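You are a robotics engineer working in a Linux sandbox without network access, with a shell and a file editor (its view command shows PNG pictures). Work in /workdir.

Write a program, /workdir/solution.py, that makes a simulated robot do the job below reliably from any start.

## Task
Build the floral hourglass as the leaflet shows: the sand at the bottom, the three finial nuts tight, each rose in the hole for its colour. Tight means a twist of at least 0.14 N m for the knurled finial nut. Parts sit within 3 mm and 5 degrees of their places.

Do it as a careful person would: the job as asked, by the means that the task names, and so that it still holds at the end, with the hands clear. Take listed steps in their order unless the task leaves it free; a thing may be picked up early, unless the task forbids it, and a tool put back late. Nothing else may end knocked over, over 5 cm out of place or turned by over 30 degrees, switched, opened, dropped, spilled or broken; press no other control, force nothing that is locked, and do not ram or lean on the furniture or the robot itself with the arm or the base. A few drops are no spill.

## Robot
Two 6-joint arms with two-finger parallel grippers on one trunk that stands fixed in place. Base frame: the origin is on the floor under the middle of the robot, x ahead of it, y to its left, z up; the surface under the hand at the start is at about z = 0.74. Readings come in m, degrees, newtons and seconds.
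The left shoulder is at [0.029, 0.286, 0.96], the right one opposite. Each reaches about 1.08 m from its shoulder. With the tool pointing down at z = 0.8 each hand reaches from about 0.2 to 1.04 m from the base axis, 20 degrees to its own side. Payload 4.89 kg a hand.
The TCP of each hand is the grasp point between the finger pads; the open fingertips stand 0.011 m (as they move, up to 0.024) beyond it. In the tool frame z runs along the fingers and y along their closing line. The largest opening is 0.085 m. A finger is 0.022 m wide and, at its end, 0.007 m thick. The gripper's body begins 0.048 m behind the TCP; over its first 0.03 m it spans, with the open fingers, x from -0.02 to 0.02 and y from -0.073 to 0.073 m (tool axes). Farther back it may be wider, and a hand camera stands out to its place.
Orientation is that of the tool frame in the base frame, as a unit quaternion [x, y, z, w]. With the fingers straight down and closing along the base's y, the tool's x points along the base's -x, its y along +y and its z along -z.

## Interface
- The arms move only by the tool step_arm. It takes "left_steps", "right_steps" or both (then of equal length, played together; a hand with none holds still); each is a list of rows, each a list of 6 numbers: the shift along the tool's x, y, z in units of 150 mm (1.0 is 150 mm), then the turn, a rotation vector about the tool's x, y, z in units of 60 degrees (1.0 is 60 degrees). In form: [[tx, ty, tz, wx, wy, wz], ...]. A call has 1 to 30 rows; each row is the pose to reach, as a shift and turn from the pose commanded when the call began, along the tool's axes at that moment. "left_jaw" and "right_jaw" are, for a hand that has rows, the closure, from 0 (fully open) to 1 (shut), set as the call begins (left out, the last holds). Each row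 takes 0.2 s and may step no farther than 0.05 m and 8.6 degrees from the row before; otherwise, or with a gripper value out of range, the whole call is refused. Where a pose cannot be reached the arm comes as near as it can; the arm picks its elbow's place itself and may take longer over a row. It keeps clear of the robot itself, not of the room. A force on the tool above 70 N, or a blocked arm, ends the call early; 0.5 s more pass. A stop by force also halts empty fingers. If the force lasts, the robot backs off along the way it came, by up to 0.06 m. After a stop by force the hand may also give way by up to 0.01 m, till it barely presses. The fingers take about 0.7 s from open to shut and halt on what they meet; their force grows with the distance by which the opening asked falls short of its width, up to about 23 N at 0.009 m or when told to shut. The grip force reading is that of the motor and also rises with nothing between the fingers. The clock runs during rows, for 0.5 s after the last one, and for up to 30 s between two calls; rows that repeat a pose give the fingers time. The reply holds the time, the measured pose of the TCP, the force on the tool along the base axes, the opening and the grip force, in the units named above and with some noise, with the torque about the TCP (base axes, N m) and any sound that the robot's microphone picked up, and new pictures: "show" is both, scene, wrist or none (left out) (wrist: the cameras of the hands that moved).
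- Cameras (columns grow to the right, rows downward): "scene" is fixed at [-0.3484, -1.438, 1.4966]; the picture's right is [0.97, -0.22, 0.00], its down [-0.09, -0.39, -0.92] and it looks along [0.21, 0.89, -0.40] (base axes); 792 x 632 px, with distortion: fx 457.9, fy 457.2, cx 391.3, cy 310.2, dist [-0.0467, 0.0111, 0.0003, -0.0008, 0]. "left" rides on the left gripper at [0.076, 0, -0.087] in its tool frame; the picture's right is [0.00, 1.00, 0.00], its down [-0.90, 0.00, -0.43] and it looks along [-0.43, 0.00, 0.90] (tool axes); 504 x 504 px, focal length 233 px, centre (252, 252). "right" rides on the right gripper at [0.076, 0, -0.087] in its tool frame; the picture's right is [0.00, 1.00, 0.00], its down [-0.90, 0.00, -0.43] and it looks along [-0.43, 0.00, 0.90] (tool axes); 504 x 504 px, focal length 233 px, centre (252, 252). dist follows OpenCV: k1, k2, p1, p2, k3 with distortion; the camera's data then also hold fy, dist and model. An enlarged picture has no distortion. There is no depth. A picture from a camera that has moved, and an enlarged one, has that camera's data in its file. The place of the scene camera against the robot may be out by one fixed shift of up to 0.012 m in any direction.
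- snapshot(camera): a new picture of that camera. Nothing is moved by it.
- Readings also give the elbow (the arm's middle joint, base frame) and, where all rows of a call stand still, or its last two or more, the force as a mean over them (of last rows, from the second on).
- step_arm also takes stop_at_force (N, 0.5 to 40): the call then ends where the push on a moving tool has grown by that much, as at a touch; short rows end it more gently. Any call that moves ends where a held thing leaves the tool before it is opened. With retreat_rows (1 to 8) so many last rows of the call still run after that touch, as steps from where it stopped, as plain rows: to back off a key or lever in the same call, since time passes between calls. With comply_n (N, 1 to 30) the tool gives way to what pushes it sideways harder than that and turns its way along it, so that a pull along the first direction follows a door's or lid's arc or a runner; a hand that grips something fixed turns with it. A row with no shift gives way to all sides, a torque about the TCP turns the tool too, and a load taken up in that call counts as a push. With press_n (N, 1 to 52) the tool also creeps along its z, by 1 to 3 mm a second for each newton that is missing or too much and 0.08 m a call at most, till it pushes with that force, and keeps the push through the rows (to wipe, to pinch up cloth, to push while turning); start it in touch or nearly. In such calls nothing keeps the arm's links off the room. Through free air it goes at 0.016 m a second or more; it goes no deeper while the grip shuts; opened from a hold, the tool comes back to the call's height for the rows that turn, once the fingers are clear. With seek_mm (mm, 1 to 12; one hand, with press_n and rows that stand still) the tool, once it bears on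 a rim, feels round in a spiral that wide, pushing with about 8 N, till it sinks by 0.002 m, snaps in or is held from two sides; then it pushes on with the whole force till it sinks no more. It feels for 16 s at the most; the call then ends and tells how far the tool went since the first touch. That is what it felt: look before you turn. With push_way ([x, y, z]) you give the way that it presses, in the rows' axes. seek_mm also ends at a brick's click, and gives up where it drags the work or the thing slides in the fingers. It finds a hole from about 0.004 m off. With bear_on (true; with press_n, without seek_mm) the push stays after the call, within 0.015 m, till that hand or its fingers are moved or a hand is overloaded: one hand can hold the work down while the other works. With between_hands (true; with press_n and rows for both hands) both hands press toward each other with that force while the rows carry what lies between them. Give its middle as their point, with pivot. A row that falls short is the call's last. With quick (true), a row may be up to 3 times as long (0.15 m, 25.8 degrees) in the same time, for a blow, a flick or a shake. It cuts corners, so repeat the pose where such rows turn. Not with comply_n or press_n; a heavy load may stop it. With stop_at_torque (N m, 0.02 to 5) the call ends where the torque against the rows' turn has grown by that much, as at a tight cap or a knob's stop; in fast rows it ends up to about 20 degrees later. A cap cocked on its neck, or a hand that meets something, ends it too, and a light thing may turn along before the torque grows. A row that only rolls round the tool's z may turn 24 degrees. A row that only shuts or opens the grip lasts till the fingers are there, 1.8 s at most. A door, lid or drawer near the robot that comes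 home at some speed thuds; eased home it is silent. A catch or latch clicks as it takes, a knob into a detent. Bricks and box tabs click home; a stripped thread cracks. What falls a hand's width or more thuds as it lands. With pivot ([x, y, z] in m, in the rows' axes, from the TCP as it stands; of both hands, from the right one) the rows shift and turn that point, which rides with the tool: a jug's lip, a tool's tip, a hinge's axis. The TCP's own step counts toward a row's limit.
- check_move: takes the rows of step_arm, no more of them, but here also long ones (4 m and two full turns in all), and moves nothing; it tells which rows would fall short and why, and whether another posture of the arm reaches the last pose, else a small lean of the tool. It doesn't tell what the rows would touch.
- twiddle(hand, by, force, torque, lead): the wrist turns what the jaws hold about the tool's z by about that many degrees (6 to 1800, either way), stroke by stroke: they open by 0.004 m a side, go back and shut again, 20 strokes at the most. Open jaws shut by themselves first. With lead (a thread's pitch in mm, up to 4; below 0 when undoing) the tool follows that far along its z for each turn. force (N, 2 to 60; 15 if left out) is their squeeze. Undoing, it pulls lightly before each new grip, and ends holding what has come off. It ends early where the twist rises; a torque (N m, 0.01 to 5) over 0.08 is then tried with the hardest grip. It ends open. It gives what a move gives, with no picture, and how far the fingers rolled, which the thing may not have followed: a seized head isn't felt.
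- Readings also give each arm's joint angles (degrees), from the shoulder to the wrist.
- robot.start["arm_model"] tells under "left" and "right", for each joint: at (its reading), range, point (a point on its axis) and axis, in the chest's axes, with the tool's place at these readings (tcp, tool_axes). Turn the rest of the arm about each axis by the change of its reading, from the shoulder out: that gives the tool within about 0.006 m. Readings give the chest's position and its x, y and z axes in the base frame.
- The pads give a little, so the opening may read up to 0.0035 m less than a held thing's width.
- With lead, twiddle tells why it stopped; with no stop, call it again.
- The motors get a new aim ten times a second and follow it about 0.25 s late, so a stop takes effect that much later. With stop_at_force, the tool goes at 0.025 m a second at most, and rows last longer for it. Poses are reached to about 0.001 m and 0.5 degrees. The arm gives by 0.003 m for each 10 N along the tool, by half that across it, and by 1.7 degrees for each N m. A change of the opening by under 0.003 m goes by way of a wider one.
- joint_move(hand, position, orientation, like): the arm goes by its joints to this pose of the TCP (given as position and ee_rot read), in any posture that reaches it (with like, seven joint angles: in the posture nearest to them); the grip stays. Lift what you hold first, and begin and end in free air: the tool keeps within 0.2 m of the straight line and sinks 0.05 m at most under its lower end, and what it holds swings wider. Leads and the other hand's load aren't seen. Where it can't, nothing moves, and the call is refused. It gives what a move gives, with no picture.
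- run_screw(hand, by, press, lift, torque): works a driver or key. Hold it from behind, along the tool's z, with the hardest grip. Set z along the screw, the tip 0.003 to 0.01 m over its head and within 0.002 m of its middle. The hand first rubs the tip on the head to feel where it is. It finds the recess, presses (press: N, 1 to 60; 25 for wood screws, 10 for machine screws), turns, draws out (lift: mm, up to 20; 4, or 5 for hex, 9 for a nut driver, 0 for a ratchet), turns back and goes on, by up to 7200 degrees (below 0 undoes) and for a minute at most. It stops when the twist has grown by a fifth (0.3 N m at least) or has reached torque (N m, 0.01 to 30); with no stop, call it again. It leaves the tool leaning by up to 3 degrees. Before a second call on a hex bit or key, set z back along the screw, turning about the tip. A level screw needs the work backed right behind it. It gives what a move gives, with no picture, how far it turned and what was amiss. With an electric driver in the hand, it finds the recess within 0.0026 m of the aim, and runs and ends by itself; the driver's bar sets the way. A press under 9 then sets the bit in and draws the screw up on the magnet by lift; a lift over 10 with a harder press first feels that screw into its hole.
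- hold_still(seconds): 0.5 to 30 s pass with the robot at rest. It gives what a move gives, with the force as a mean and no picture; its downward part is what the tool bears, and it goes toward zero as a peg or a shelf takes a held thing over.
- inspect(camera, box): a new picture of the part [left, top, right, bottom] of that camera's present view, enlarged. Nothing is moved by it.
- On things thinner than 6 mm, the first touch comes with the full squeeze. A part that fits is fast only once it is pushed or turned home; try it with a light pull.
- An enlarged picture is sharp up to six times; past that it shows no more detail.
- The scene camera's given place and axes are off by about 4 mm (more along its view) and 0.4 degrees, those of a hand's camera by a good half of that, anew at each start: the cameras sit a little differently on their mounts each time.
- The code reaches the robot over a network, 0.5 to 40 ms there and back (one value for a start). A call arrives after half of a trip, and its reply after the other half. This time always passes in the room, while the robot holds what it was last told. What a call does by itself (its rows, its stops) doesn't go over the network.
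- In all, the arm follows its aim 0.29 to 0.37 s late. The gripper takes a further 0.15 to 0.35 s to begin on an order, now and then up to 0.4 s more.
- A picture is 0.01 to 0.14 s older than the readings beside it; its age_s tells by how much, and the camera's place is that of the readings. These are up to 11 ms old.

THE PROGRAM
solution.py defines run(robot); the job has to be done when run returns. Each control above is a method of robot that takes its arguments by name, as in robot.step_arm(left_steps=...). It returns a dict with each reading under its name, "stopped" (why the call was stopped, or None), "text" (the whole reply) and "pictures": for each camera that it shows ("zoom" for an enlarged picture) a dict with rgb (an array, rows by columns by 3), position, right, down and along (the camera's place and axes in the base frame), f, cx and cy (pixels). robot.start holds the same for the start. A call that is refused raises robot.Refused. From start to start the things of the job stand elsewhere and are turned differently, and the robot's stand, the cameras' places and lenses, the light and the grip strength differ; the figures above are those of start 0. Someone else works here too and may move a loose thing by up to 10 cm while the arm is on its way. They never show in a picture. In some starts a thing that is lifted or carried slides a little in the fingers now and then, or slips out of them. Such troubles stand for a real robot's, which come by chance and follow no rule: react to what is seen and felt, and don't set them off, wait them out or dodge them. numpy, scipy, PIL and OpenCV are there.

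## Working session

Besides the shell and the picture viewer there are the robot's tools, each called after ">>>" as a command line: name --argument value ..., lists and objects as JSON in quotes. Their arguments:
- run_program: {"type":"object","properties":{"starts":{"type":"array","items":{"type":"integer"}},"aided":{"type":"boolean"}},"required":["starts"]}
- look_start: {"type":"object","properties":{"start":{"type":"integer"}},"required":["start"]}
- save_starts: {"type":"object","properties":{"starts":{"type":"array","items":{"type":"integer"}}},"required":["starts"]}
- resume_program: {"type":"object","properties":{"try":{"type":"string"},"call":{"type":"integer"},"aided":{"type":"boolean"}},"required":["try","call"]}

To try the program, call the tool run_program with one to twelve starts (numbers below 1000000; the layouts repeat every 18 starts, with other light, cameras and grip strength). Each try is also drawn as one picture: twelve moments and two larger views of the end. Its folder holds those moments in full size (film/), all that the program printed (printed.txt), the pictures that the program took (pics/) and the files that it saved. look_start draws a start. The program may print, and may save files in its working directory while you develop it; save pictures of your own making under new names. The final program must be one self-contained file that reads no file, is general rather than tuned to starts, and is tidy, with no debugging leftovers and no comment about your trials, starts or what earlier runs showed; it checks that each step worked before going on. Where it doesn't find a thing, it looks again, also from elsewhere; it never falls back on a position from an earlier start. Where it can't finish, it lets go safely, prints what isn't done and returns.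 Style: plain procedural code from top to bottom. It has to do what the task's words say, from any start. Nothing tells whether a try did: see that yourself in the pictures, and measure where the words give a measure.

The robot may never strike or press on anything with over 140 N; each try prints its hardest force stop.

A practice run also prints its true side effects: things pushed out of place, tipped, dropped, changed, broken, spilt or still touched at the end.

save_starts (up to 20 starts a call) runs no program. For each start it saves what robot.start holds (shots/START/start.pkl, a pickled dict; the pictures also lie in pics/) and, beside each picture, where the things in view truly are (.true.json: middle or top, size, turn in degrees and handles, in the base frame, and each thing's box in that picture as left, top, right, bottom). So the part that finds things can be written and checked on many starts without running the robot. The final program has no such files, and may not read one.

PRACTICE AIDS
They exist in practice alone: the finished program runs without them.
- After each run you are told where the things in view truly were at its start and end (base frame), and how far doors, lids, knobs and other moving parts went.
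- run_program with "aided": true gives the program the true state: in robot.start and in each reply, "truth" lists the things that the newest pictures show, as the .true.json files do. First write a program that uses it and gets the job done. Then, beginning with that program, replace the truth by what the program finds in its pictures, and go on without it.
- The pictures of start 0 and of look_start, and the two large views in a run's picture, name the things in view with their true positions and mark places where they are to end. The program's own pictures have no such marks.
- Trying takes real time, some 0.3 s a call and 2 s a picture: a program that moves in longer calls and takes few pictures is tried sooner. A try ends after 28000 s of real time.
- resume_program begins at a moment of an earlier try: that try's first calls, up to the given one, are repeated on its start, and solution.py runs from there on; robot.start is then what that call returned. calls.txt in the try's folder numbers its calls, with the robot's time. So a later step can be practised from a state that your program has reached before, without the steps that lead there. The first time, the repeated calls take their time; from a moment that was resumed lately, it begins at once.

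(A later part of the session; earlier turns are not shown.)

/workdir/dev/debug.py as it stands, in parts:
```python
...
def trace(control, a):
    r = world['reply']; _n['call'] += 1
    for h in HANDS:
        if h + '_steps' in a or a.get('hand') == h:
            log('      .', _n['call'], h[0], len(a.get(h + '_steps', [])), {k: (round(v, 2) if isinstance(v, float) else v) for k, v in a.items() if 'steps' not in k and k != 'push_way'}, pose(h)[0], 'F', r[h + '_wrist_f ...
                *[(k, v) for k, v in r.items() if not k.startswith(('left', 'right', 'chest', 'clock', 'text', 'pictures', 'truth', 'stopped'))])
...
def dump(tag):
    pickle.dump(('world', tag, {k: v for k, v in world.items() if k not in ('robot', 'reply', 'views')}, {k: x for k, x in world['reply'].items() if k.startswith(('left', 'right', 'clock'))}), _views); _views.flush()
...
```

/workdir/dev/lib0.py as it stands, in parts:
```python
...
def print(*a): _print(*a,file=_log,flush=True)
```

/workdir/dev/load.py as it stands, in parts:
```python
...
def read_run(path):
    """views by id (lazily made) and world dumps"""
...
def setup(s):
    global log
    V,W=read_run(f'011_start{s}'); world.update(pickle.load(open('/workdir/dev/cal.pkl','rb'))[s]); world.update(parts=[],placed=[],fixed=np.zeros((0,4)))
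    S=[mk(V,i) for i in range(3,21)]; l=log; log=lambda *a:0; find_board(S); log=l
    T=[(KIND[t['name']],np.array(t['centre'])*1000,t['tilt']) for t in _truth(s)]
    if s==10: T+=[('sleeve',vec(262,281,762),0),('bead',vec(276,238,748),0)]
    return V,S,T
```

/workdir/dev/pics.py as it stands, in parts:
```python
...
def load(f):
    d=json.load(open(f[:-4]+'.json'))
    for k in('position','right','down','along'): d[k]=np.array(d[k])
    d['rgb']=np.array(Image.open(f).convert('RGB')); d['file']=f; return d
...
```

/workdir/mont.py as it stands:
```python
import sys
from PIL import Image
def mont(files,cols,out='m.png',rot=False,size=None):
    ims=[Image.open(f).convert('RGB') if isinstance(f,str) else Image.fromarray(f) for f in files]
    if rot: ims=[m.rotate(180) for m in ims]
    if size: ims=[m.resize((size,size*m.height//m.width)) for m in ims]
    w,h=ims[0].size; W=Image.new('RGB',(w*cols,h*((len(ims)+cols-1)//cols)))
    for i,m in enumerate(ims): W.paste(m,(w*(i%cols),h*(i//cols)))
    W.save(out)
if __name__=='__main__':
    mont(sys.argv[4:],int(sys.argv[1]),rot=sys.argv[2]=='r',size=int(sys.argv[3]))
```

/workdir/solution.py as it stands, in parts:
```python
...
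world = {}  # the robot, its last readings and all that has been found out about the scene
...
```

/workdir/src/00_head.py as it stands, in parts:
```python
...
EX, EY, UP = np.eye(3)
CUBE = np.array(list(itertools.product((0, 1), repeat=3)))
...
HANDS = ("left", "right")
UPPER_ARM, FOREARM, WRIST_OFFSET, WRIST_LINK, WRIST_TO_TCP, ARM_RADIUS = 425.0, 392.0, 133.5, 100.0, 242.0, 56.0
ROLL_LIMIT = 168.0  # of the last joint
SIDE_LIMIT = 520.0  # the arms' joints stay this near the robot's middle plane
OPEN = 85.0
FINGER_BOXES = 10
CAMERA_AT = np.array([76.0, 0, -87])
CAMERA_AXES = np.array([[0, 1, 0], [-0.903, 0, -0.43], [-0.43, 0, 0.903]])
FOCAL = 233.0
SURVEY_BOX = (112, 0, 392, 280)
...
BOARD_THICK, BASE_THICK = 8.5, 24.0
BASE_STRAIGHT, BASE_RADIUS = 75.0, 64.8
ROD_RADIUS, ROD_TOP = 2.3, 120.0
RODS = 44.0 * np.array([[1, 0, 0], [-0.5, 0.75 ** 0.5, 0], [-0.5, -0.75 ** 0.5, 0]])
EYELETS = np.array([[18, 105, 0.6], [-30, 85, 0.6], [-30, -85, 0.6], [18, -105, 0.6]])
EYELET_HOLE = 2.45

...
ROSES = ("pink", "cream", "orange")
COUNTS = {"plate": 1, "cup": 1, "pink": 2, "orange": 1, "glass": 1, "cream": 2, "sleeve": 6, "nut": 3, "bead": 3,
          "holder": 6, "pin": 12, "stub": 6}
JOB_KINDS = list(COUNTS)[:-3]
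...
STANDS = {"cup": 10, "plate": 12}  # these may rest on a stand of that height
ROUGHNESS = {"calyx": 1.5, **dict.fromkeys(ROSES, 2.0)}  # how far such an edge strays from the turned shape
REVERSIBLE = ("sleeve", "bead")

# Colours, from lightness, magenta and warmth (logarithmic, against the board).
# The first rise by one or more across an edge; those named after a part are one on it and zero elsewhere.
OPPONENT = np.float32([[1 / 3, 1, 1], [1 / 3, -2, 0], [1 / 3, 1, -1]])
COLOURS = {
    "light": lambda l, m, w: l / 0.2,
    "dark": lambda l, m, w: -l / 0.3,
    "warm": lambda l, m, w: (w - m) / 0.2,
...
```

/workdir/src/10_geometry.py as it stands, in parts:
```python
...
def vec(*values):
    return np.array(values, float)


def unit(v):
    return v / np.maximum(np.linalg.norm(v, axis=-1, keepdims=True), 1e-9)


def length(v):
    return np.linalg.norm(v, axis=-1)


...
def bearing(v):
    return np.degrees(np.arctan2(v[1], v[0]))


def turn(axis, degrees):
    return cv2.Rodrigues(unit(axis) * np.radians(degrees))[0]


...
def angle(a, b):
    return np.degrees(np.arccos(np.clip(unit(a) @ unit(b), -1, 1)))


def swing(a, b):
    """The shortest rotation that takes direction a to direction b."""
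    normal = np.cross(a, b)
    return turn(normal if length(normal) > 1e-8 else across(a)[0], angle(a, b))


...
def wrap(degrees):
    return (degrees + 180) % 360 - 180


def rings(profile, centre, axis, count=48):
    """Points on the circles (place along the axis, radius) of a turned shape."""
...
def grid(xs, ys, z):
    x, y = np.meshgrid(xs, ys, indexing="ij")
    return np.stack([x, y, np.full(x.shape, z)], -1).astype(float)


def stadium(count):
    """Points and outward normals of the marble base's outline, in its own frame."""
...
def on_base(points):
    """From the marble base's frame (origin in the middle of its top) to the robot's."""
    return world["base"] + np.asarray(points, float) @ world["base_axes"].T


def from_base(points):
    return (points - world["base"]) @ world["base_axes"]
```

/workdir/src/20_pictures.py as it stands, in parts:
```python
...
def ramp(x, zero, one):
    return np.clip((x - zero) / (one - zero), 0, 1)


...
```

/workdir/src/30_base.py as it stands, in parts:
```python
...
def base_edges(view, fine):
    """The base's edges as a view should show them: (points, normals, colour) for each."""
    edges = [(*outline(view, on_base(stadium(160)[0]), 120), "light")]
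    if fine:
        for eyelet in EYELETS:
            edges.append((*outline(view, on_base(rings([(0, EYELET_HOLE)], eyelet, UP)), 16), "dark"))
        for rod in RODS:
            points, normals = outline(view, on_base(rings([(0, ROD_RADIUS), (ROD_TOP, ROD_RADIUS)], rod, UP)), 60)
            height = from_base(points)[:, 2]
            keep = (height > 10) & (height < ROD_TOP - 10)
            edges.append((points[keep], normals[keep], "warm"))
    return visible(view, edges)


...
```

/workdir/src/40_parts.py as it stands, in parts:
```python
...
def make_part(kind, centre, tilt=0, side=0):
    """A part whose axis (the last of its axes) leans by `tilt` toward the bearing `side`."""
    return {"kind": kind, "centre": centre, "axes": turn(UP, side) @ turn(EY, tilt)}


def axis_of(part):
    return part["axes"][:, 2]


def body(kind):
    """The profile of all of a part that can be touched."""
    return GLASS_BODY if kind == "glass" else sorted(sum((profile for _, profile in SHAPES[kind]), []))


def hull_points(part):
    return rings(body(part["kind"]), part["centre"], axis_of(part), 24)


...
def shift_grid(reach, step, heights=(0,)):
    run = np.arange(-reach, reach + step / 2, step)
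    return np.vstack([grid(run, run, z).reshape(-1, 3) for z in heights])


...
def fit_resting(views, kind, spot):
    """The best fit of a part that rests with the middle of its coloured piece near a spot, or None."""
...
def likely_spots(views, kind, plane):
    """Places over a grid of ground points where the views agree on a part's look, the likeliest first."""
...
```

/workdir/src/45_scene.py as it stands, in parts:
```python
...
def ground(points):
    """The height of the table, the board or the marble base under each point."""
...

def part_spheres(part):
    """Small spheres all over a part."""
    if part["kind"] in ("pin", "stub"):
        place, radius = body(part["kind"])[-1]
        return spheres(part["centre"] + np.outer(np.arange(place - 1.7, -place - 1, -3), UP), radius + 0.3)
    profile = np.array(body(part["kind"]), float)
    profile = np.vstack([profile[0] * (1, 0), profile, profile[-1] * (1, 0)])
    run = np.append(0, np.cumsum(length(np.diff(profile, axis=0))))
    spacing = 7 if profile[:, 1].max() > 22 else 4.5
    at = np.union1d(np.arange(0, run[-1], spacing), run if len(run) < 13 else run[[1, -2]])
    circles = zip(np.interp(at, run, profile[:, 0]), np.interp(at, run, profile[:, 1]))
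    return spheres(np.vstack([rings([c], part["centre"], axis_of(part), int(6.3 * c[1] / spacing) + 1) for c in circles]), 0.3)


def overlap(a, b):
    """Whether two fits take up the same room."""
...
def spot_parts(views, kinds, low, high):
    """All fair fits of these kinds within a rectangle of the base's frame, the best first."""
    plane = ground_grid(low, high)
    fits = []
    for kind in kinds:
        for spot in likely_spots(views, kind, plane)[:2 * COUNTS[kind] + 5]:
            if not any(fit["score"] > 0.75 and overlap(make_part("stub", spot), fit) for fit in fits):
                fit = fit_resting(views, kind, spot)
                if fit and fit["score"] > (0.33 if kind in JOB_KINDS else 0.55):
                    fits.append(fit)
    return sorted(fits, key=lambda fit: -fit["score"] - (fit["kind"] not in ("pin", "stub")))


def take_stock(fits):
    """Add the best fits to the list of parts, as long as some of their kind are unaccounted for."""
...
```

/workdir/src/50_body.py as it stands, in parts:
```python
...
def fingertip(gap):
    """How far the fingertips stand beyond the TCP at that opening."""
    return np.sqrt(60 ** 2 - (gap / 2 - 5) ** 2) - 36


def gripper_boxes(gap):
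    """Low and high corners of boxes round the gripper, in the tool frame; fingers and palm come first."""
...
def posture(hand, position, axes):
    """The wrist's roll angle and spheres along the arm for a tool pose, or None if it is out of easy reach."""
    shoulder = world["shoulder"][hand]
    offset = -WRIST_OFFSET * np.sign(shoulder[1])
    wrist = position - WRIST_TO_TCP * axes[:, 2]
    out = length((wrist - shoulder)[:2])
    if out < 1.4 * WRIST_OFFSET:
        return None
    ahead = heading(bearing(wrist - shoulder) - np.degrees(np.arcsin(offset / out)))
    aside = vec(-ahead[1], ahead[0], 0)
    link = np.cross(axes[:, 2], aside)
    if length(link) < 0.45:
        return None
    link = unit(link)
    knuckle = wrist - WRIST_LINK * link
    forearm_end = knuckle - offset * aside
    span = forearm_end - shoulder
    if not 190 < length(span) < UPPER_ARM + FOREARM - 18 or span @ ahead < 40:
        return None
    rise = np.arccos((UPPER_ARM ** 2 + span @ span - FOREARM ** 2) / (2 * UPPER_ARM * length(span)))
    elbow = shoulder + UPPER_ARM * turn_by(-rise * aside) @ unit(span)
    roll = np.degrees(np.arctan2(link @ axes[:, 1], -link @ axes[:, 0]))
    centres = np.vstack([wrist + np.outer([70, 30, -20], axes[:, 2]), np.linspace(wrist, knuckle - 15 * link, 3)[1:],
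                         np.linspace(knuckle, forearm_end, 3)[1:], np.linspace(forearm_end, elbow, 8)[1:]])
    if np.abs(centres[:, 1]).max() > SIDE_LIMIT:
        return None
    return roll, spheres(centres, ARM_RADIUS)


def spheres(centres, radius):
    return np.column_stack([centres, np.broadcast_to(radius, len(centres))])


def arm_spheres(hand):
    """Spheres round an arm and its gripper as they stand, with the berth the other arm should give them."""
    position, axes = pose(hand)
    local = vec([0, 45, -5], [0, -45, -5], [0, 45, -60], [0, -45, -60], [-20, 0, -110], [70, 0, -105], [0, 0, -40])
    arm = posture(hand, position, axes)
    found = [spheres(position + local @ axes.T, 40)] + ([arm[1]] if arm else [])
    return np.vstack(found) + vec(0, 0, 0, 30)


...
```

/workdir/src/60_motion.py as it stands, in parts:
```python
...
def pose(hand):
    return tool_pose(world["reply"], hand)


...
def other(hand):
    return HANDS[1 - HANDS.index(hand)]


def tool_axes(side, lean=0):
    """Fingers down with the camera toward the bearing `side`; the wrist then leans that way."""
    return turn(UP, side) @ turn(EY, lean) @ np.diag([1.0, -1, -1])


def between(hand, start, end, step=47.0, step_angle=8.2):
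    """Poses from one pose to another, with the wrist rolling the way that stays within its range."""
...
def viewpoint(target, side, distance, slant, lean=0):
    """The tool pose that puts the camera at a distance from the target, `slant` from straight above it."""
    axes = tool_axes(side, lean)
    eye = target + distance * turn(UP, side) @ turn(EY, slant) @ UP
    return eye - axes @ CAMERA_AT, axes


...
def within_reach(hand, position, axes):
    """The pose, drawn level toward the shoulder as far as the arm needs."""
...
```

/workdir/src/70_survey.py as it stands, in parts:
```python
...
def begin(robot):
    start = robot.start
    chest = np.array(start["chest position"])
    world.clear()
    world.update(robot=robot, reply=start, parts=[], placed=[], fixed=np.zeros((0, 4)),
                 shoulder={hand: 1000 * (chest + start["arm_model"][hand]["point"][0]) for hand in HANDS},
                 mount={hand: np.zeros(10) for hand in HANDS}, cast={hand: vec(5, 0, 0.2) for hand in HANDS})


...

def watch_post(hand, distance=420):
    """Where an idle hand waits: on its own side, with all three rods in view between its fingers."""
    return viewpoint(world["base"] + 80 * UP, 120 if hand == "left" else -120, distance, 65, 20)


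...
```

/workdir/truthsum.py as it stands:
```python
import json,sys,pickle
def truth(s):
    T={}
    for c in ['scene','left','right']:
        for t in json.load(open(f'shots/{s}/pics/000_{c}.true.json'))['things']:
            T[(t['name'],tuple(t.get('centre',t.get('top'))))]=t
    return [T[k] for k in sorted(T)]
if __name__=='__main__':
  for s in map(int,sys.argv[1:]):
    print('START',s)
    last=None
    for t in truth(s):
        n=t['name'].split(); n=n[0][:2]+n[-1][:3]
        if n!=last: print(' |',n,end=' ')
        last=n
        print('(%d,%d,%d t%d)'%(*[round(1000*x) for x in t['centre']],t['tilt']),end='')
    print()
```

```bash
cd /workdir; export OMP_NUM_THREADS=1 OPENBLAS_NUM_THREADS=1; cat > /tmp/a.py <<'E'
exec(open('/workdir/dev/load.py').read())
ims=[]
for s,ids in ((0,(37,1)),(11,(37,2)),(8,(2,)),(5,(2,))):
    V,W=read_run(f'011_start{s}')
    for i in ids:
        ims.append(cv2.imdecode(V[i][0]['rgb'],1))
mont(ims,3,size=480,rot=True)
E
python3 /tmp/a.py
```

```text
(no output)
```

View /workdir/m.png

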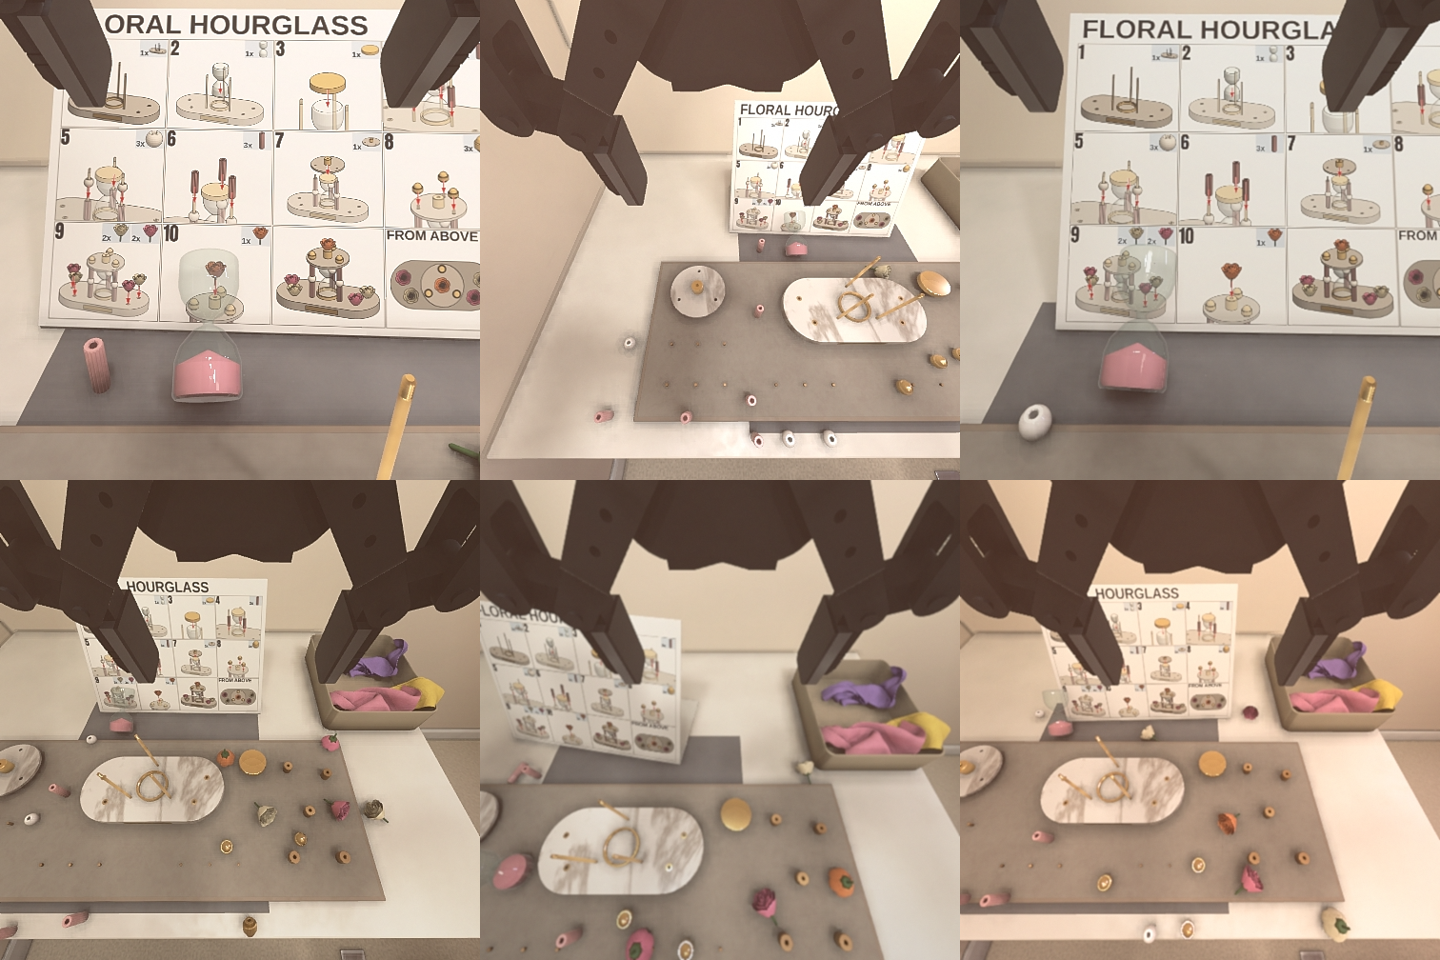

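```bash
cd /workdir; export OMP_NUM_THREADS=1 OPENBLAS_NUM_THREADS=1; grep -h -i -m6 -A1 "twist\|rolled" runs/00[689]_start12/printed.txt | cut -c1-420 | head -20; cat > /tmp/a.py <<'E'
exec(open('/workdir/dev/load.py').read())
world.update(pickle.load(open(f'/workdir/dev/world0.pkl','rb')))
F=world['fixed']; m=np.abs(F[:,1]-35)<20
print([(x,round(F[m&(np.abs(F[:,0]-x)<6),2].max())) for x in range(840,1120,20) if (m&(np.abs(F[:,0]-x)<6)).any()])
import os
fs=sorted(glob.glob('runs/006_start12/film/*'));print(fs[-3:])
E
python3 /tmp/a.py; ls shots | tr '\n' ' '; python3 mont.py 6 n 260 $(for s in 0 1 2 3 4 5 6 7 8 9 10 11 12 13 14 15 16 17; do echo shots/$s/pics/000_scene.png; done)
```

```text
[(900, 774), (920, 829), (940, 856), (960, 907), (980, 933), (1000, 936)]
['runs/006_start12/film/09_227s.png', 'runs/006_start12/film/10_290s.png', 'runs/006_start12/film/11_330s.png']
0 1 10 11 12 13 14 15 16 17 2 3 4 5 6 7 8 9 
```

View /workdir/m.png

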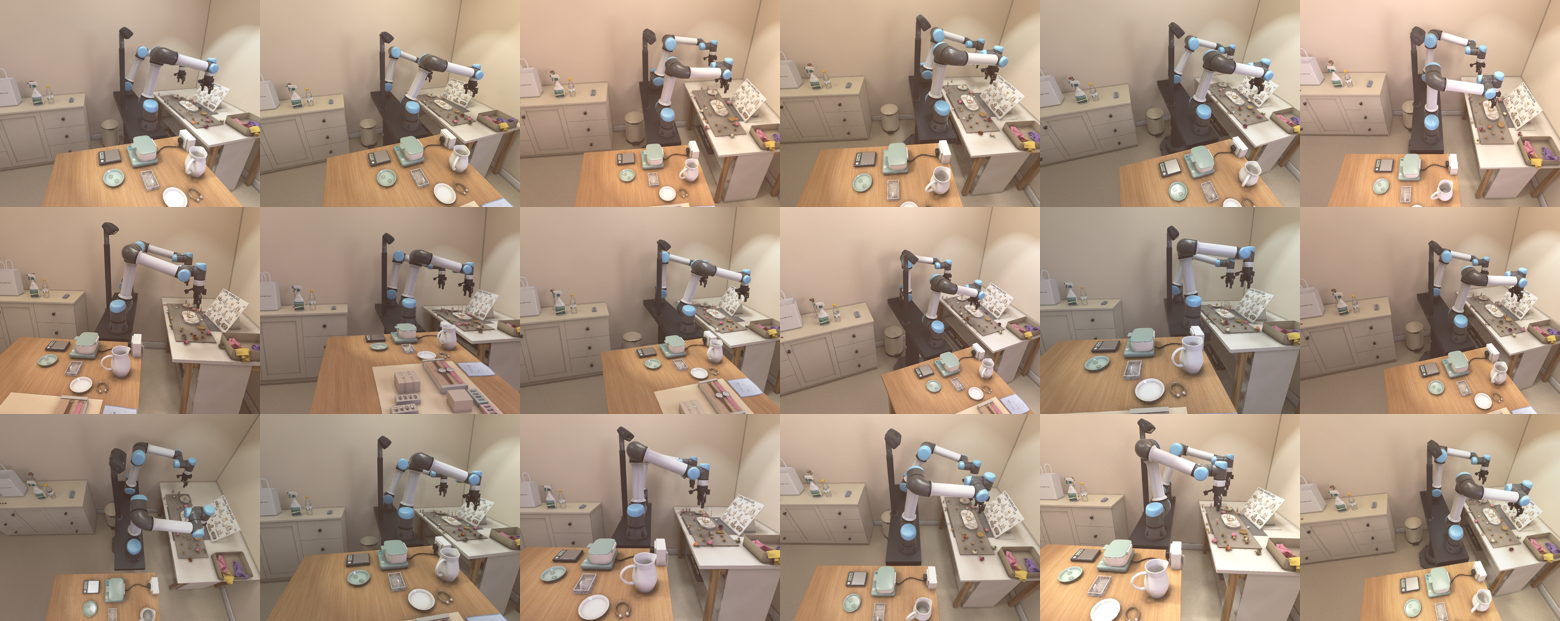

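```bash
cd /workdir; grep -rl -i "twist" runs/00*/ --include=*.txt | head; grep -rh -i "twist" runs/00*/ --include=*.txt | cut -c1-500 | head -8; grep -n -i -B1 -A4 "twiddle" runs/008_start12/solution.py runs/009_start12/solution.py | cut -c1-260 | head -30; python3 mont.py 2 n 700 runs/006_start12/film/11_330s.png $(ls runs/006_start12/pics/*.png | tail -1)
```

```text
runs/008_start12/log.txt
tw t 517.5 p [656.1 -12.2 917.8] err [0.1 0.4 0.4] [  0.14  -0.01 -16.21] F [0.1, -0.7, 0.6] gap 0.0318 0.1 the twist at the wrist rose to the torque asked for [('fingers rolled', 180.0), ('strokes', 4)]
  TEXT ['right_wrist_force: [0.1, -0.7, 0.6]', 'right_mean force: [0.08, 0.07, -0.08]', 'right_wrist_torque: [-0.02, 0.0, -0.01]', 'fingers rolled: 180.0', 'strokes: 4', 'stopped: the twist at the wrist rose to the torque asked for']
runs/008_start12/solution.py-94-    for i in range(4):
runs/008_start12/solution.py:95:        S['r']=robot.twiddle(hand=h,by=[180,1800,1800,360][i],torque=0.18,lead=0.8); rep(h,'tw'); txt(); obs(rod+[0,0,0.12],0.1); print('real',time.time()-t0)
runs/008_start12/solution.py-96-    S[h]=meas(h)
runs/008_start12/solution.py-97-    over(h,[0.55,-0.21],DOWN,0.98)
runs/008_start12/solution.py-98-    hole=B+[-0.028,-0.082,0]
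runs/008_start12/solution.py-99-    look('left',hole+[0,0,0.02],0.3,-35,62,0.1)
```

View /workdir/m.png

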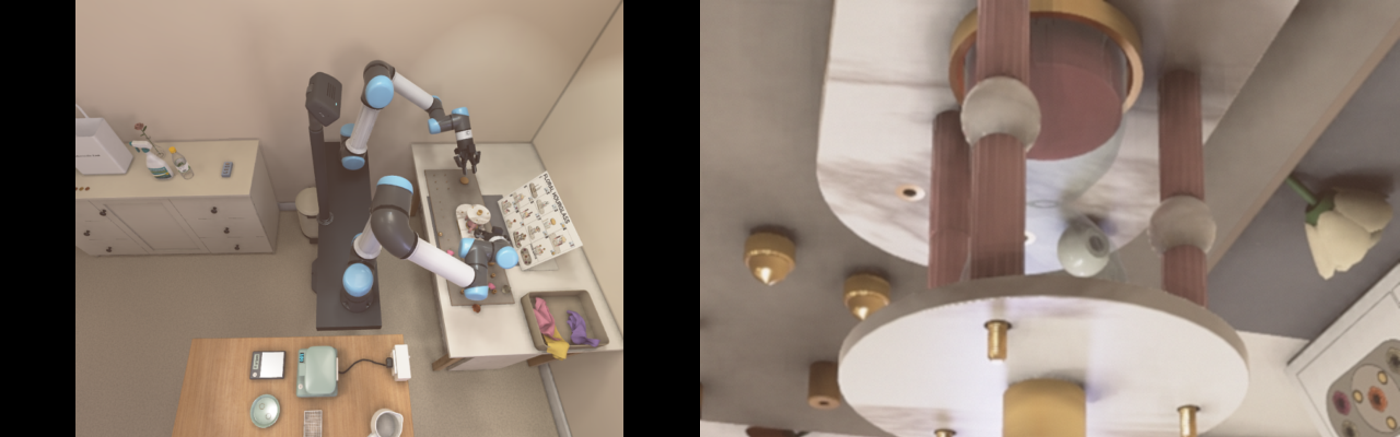

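```bash
cd /workdir; python3 - <<'E'
import re
def sub(f,a,b,n=1):
    t=open(f).read(); assert t.count(a)>=1,(f,a); open(f,'w').write(t.replace(a,b) if n==0 else t.replace(a,b,n))
sub('src/00_head.py',"SIDE_LIMIT = 520.0  # the arms' joints stay this near the robot's middle plane","SIDE_LIMITS = (-740.0, 578.0)  # arms and hands stay between these, clear of the wall and the other table")
sub('src/00_head.py',"EYELETS = np.array([[18, 105, 0.6], [-30, 85, 0.6], [-30, -85, 0.6], [18, -105, 0.6]])\n",
"EYELETS = np.array([[18.0, 105, 0], [-30, 85, 0], [18, -105, 0], [-30, -85, 0]])\nEYELET_COLOURS = (\"pink\", \"cream\", \"cream\", \"pink\")\n")
sub('src/00_head.py',"BASE_STRAIGHT, BASE_RADIUS = 75.0, 64.8","BASE_STRAIGHT, BASE_RADIUS, BASE_BEVEL = 75.0, 64.8, 0.6")
sub('src/00_head.py','REVERSIBLE = ("sleeve", "bead")\n','''REVERSIBLE = ("sleeve", "bead")

# Ways to hold a part, the best first: (place on its axis, how far the fingertips reach past it, width).
GRIPS = {"glass": [(38, 11, 50), (-38, 11, 50)], "cup": [(0, 5, 58)], "sleeve": [(15, 7.5, 13.6), (13, 4, 13.6)],
         "bead": [(0, 5, 20.6), (0, 3.5, 20.6)], "plate": [(3, 8, 24)], "nut": [(-3, 4.7, 21.8), (-3, 3.2, 21.8)],
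         **dict.fromkeys(ROSES, [(13, 10, 39), (13, 6, 39), (-18, 5, 3.6)])}
STEEPEST_HOLD = {"glass": 20, "cup": 0, "plate": 0, "nut": 0}  # of the tool to the part's axis when it is fitted
''')
sub('src/30_base.py',"on_base(stadium(160)[0]), 120)","on_base(stadium(160)[0] - BASE_BEVEL * UP), 120)")
sub('src/50_body.py',"""    if np.abs(centres[:, 1]).max() > SIDE_LIMIT:
        return None""","""    if centres[:, 1].min() - ARM_RADIUS < SIDE_LIMITS[0] or centres[:, 1].max() + ARM_RADIUS > SIDE_LIMITS[1]:
        return None""")
t=open('src/50_body.py').read()
t=t[:t.index('def arm_spheres')]+'''def arm_spheres(hand, position, axes):
    """Spheres round an arm and its gripper, with the berth the other arm should give them."""
    local = vec([0, 45, -5], [0, -45, -5], [0, 45, -60], [0, -45, -60], [-20, 0, -110], [70, 0, -105], [0, 0, -40])
    arm = posture(hand, position, axes)
    found = [spheres(position + local @ axes.T, 40)] + ([arm[1]] if arm else [])
    return np.vstack(found) + vec(0, 0, 0, 25)


def distance_to_boxes(low, high, local, radii, most=30):
    """The least distance between some boxes and some spheres, or `most` if it is more."""
    near = np.maximum(low.min(0) - local, local - high.max(0)).max(1) - radii < most
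    outside = np.maximum(low - local[near, None], local[near, None] - high)
    distance = length(np.maximum(outside, 0)) + np.minimum(outside.max(-1), 0)
    return (distance.min(1) - radii[near]).min(initial=most)


def clearance(hand, position, axes, gap, cloud, load=None):
    """The least distance (30 at most) from gripper, load and arm to a cloud of spheres and to the ground.

    The ground is known so well that it counts as 3 mm farther off.
    """
    arm = posture(hand, position, axes)
    if arm is None or abs(arm[0]) > ROLL_LIMIT:
        return -99.0
    low, high = gripper_boxes(gap)
    if load is not None:
        low, high = np.vstack([low, load.min(0)]), np.vstack([high, load.max(0)])
    corners = position + (low[:, None] + CUBE * (high - low)[:, None]).reshape(-1, 3) @ axes.T
    lowest = arm[1][:, 2].min() - ARM_RADIUS
    least = min(30, (corners[:, 2] - ground(corners)).min() + 3, lowest - world["base"][2],
                SIDE_LIMITS[1] + 15 - corners[:, 1].max())
    least = distance_to_boxes(low, high, (cloud[:, :3] - position) @ axes, cloud[:, 3], least)
    tall = cloud[cloud[:, 2] + cloud[:, 3] > lowest - least]
    return (cdist(arm[1][:, :3], tall[:, :3]).min(0) - tall[:, 3] - ARM_RADIUS).min(initial=least)


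def obstacles(hand, without=None):
    """Spheres over all that a hand must keep clear of while the other waits at its post."""
    things = [part_spheres(part) for part in world["parts"] + world["placed"] if part is not without]
    return np.vstack(things + [world["fixed"], arm_spheres(other(hand), *watch_post(other(hand)))])


def in_sight(eye, point, cloud, width):
    """Whether a beam of that width gets from the eye to near the point."""
    way = unit(eye - point)
    along = (cloud[:, :3] - point) @ way
    aside = length(cloud[:, :3] - point - np.outer(along, way)) - cloud[:, 3]
    return not ((along > 30) & (along < length(eye - point)) & (aside < width / 2)).any()
'''
open('src/50_body.py','w').write(t)
sub('src/45_scene.py','def part_spheres(part):','''def fixtures():
    """Spheres along the rods, the ring, the stands and the edges of the base and the board."""
    rods = [rod + np.outer(np.arange(ROD_TOP - ROD_RADIUS, 0, -4), UP) for rod in RODS]
    low, high = world["board"]
    board = grid(np.linspace(low[0], high[0], 50), np.linspace(low[1], high[1], 140), -BASE_THICK)
    edges = [stadium(120)[0] - drop * UP for drop in (0, 8, 16)] + [board[0], board[-1], board[:, 0], board[:, -1]]
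    edges.append(rings([(9, 29), (9, 26), (4, 29)], np.zeros(3), UP, 36))
    found = [spheres(on_base(np.vstack(rods)), ROD_RADIUS), spheres(on_base(np.vstack(edges)), -1.5)]
    for part in world["parts"]:
        if part["kind"] in STANDS:
            top = body(part["kind"])[0][0]
            found.append(spheres(rings([(top, r) for r in (8, 15, 22)], part["centre"], UP, 24), 0))
    return np.vstack(found)


def part_spheres(part):''')
sub('src/45_scene.py','''        for spot in likely_spots(views, kind, plane)[:2 * COUNTS[kind] + 5]:
            if not any(fit["score"] > 0.75 and overlap(make_part("stub", spot), fit) for fit in fits):
                fit = fit_resting(views, kind, spot)
                if fit and fit["score"] > (0.33 if kind in JOB_KINDS else 0.55):
                    fits.append(fit)
''','''        taken = world["parts"] + world["placed"] + [fit for fit in fits if fit["score"] > 0.7]
        spots = [spot for spot in likely_spots(views, kind, plane)
                 if not any(overlap(make_part("stub", spot), part) for part in taken)]
        if kind not in JOB_KINDS:
            spots = [spot for spot in spots if np.abs(from_base(spot)[2] - 12 + BASE_THICK) < 1
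                     and np.ptp(ground(spot + shift_grid(8, 16))) < 1]
        for spot in spots[:2 * COUNTS[kind] + 5]:
            fit = fit_resting(views, kind, spot)
            if fit and fit["score"] > (0.33 if kind in JOB_KINDS else 0.55):
                fits.append(fit)
''')
sub('src/70_survey.py','''def watch_post(hand, distance=420):
    """Where an idle hand waits: on its own side, with all three rods in view between its fingers."""
    return viewpoint(world["base"] + 80 * UP, 120 if hand == "left" else -120, distance, 65, 20)
''','''def watch_post(hand):
    """Where an idle hand waits: on its own side, with all three rods in view between its fingers."""
    sign = 1 if hand == "left" else -1
    distance = 520 if sign * world["work_side"] > 60 else 420
    return viewpoint(world["base"] + 80 * UP, sign * 120, distance, 65, 20)
''')
sub('src/70_survey.py',"fixed=np.zeros((0, 4)),","fixed=np.zeros((0, 4)), work_side=0,")
E
cat > src/80_plan.py <<'E'
# ---------------------------------------------------------------- planning

def carried(held, position, axes):
    """Where a part held in the tool frame is, for a tool pose."""
    return dict(held, centre=position + axes @ held["centre"], axes=axes @ held["axes"])


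def as_held(part, position, axes):
    """A part in the frame of a tool pose; one that fits either way up gets its nearer end as its top."""
    held = dict(part, centre=(part["centre"] - position) @ axes, axes=axes.T @ part["axes"])
    if part["kind"] in REVERSIBLE and axis_of(held)[2] > 0:
        held["axes"] = held["axes"] @ turn(EY, 180)
    return held


def delivery(held, target, side):
    """The tool pose, with the camera toward `side`, that brings a held part to a target."""
    axes = tool_axes(side)
    if held["kind"] == "plate":
        error = bearing(axes @ held["axes"][:, 0]) - bearing(world["base_axes"][:, 0])
        axes = turn(UP, -wrap(3 * error) / 3) @ axes
    axis = axes @ axis_of(held)
    axes = swing(axis, axis_of(make_part(None, None, target["tilt"], bearing(axis)))) @ axes
    return target["centre"] - axes @ held["centre"], axes


def plan_delivery(hand, held, target, cloud):
    """The best side from which to bring a held part to a target: (merit, side); the merit is 0 at best."""
    if target.get("on_rod"):
        cloud = cloud[length((cloud[:, :3] - target["centre"])[:, :2]) > 1]
    heights = np.append(target["release"] + vec(0, 8, 20, 40), target["entry"] + vec(20, 60))
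    now = world["reply"][hand + "_joint angles"][-1]
    best = (-99, None)
    for side in bearing(world["base_axes"][:, 0]) + np.arange(0, 360, 15):
        position, axes = delivery(held, target, side)
        arm = posture(hand, position, axes)
        if arm is None:
            continue
        cost = abs(arm[0] - now) / 400 + (angle(axes[:, 2], -UP) / 45) ** 2
        room = 12
        for height in heights:
            room = min(room, clearance(hand, position + height * UP, axes, held["width"] + RELEASE_MARGIN, cloud))
            merit = min(room - 4, (room - 12) / 8 * 0.6) - cost if room > 1 else -99
            if merit <= best[0]:
                break
        else:
            best = (merit, side)
    return best


def rests(hand, part, cloud):
    """Targets at a free spot of the board, where a part can be put down to be taken anew."""
    low, high = world["board"]
    sign = 1 if hand == "left" else -1
    spots = on_base(grid(np.arange(low[0] + 60, high[0] - 60, 15), np.arange(low[1] + 60, high[1] - 60, 15), -BASE_THICK))
    spots = spots[(sign * from_base(spots)[..., 1] > -20) & (ground(spots) < world["base"][2] - 1)]
    low_things = cloud[cloud[:, 2] < world["base"][2] + ROD_TOP]
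    room = cKDTree(low_things[:, :2]).query(spots[:, :2])[0]
    from_tower = length((spots - world["base"])[:, :2])
    reach = length((spots - world["shoulder"][hand])[:, :2])
    spot = spots[np.argmax(np.minimum(room, 60) + 0.25 * np.minimum(from_tower, 220) - 0.04 * np.abs(reach - 520))]
    if part["kind"] in ROSES:
        tilts = {66: 0, 80: 0.5, 94: 2}
    elif part["kind"] in ("nut", "glass"):
        tilts = {0: 0, 14: 2, 90: 9}
    else:
        tilts = {0: 0}
    return [{"centre": spot - hull_points(make_part(part["kind"], np.zeros(3), tilt))[:, 2].min() * UP,
             "tilt": tilt, "entry": 0, "release": 0, "cost": cost + 6} for tilt, cost in tilts.items()]


def holds(hand, part):
    """All ways to hold a part, the handiest first: (cost, key for what is alike in the hand, position, axes, width)."""
    kind, tilt = part["kind"], angle(axis_of(part), UP)
    frame = make_part(kind, None, tilt, bearing(axis_of(part)) if 3 < tilt < 177 else 0)["axes"]
    foreign = 3 * ramp(from_base(part["centre"])[1] * (-1 if hand == "left" else 1), -40, 150)
    now = world["reply"][hand + "_joint angles"][-1]
    found = []
    for side, slant in itertools.product(range(0, 360, 15), range(-176, 177, 8)):
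        axes = frame @ tool_axes(side, slant)
        lean = angle(axes[:, 2], -UP)
        if lean > 62 or abs(axes[2, 1]) > 0.5:
            continue
        arm = posture(hand, part["centre"] - 15 * axes[:, 2], axes)
        if arm is None or abs(arm[0]) > ROLL_LIMIT:
            continue
        cost = foreign + 1.5 * (lean / 45) ** 2 + 4 * abs(axes[2, 1]) + abs(arm[0] - now) / 400
        cost += sum(3 * ramp(np.trace(axes.T @ failed), 2.3, 2.9) for failed in part.get("failed", ()))
        if kind in ROSES:
            cost += 1.5 * ramp(slant, 20, 0)
        for k, (place, depth, width) in enumerate(GRIPS[kind]):
            for offset in (0, 3.5, -3.5, 7, -7) if lean > 15 or 15 < tilt < 165 else (0,):
                position = part["centre"] + place * frame[:, 2] - axes @ vec(offset, 0, fingertip(width) - depth)
                found.append((cost + 0.8 * k + 0.25 * abs(offset), (slant, k, offset), position, axes, width))
    return sorted(found, key=lambda hold: hold[0])


def plan_hold(hand, held, seat, cloud, spare):
    """Where a part held like this had best go, its seat or one of the spare targets: (merit, target)."""
    own = part_spheres(held)
    if distance_to_boxes(*gripper_boxes(held["width"] + 6), own[:, :3], own[:, 3]) < 1.5:
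        return -99, None
    best = (-99, None)
    slant = angle(axis_of(held), -UP)
    by_its_top = held["width"] > 10 and (vec(0, 0, 12) - held["centre"]) @ axis_of(held) > -10
    if by_its_top and slant < STEEPEST_HOLD.get(held["kind"], 56) + 3:
        best = plan_delivery(hand, held, seat, cloud)[0], seat
    for target in spare:
        if -target["cost"] > best[0] and abs(slant - target["tilt"]) < 62:
            merit = plan_delivery(hand, held, target, cloud)[0] - target["cost"]
            if merit > best[0]:
                best = merit, target
    return best


def plan_pick(part, seat):
    """The best way to pick a part up, with the target it can then be brought to, or None."""
    best = {"merit": -28}
    for hand in sorted(HANDS, key=lambda hand: length(world["shoulder"][hand] - part["centre"])):
        cloud = obstacles(hand, part)
        spare, onward = rests(hand, part, cloud), {}
        for cost, key, position, axes, width in holds(hand, part):
            if -cost <= best["merit"]:
                break
            for margin, dearer in ((16, 0), (10, 1)):
                merit = onward.get(key, (0,))[0] - cost - dearer
                room = 12
                for height, gap in [(0, width)] + [(height, width + margin) for height in (0, 12, 30, APPROACH)]:
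                    if merit + min(2 * (room - 4.5), (room - 12) / 8) <= best["merit"]:
                        break
                    room = min(room, clearance(hand, position + height * UP, axes, gap, cloud))
                else:
                    if key not in onward:
                        onward[key] = plan_hold(hand, dict(as_held(part, position, axes), width=width), seat, cloud, spare)
                    merit = onward[key][0] - cost - dearer + min(2 * (room - 4.5), (room - 12) / 8)
                    if merit > best["merit"]:
                        best = {"merit": merit, "hand": hand, "position": position, "axes": axes, "width": width,
                                "gap": width + margin, "target": onward[key][1]}
                        best["why"] = key, round(room, 1), round(cost, 1), round(onward[key][0], 1)  #D
    return best if "hand" in best else None


def plan_route(hand, goal, cloud, gap, load):
    """Poses from where the hand is to a goal: straight, or else up, across and down as low as is clear."""
    start = pose(hand)
    ends = [clearance(hand, *end, gap, cloud, load) for end in (start, goal)]
    top = max(start[0][2], goal[0][2])
    home = on_base(vec(-50, 240 if hand == "left" else -240, 0)), tool_axes(180)
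    routes = [[start, goal]]
    for vias in ([], [(start[0], goal[1])], [(goal[0], start[1])], [home]):
        for height in top + vec(0, 25, 50, 80, 120, 170, 230):
            across_at = [within_reach(hand, vec(*stop[0][:2], height), stop[1]) for stop in [start] + vias + [goal]]
            routes.append([start] + across_at + [goal])
    for berth, stops in itertools.product((20, 8), routes):
        legs = list(zip(stops, stops[1:]))
        if all(clearance(hand, position, axes, gap, cloud, load) >= min(
                berth, *(room - 2 + 0.3 * length((position - end[0])[:2]) for room, end in zip(ends, (start, goal))))
               for leg in legs for position, axes in between(hand, *leg, 22)):
            log("    route", len(stops), berth, stops[1][0][2] - top)  #D
            return [each for leg in legs for each in between(hand, *leg)]
    raise RuntimeError("no clear way for the %s arm" % hand)
E
python3 - <<'E'
f='/workdir/src/00_head.py'; t=open(f).read()
t=t.replace("FINGER_BOXES = 10\n","FINGER_BOXES = 10\nAPPROACH = 55.0  # the hand comes straight down onto a part from this height\nRELEASE_MARGIN = 8.0  # the fingers open by this much to let go\n"); open(f,'w').write(t)
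E
cat > dev/mkworld.py <<'E'
exec(open('/workdir/dev/load.py').read())
log=lambda *a:0
for s in map(int,sys.argv[1:]):
    old=pickle.load(open(f'/workdir/dev/world{s}.pkl','rb'))
    V,S,T=setup(s); world['base']=world['base']+0.6*UP; world['shoulder']=old['shoulder']; world['work_side']=0
    t=time.time(); take_stock(spot_parts(S,COUNTS,(-260,-540),(260,560)))
    world['fixed']=np.vstack([old['fixed'],fixtures()])
    print(s,round(time.time()-t),[sum(p['kind']==k for p in world['parts']) for k in COUNTS],flush=True)
    pickle.dump(dict(world),open(f'/workdir/dev/w{s}.pkl','wb'))
E
export OMP_NUM_THREADS=1 OPENBLAS_NUM_THREADS=1; (python3 dev/mkworld.py 0 1 2 4 5 7 & python3 dev/mkworld.py 8 9 10 11 13 16; wait)
```

```text
0 21 [1, 1, 2, 1, 1, 2, 6, 3, 3, 5, 7, 5]
8 21 [1, 1, 2, 1, 1, 2, 6, 3, 3, 5, 6, 4]
1 19 [1, 1, 2, 1, 1, 2, 6, 3, 3, 5, 6, 6]
9 22 [1, 1, 2, 1, 1, 2, 6, 3, 3, 5, 6, 6]
2 20 [1, 1, 2, 1, 1, 2, 6, 3, 3, 5, 7, 5]
10 20 [1, 1, 2, 1, 1, 2, 6, 3, 3, 5, 6, 6]
4 20 [1, 1, 2, 1, 1, 2, 6, 3, 3, 5, 8, 4]
11 20 [1, 1, 2, 1, 1, 2, 6, 3, 3, 5, 6, 6]
5 20 [1, 1, 2, 1, 1, 2, 6, 3, 3, 5, 6, 5]
13 19 [1, 1, 2, 1, 1, 2, 6, 3, 3, 5, 6, 6]
7 20 [1, 1, 2, 1, 1, 2, 6, 3, 3, 5, 7, 5]
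16 21 [1, 1, 2, 1, 1, 2, 6, 3, 3, 5, 6, 6]
```

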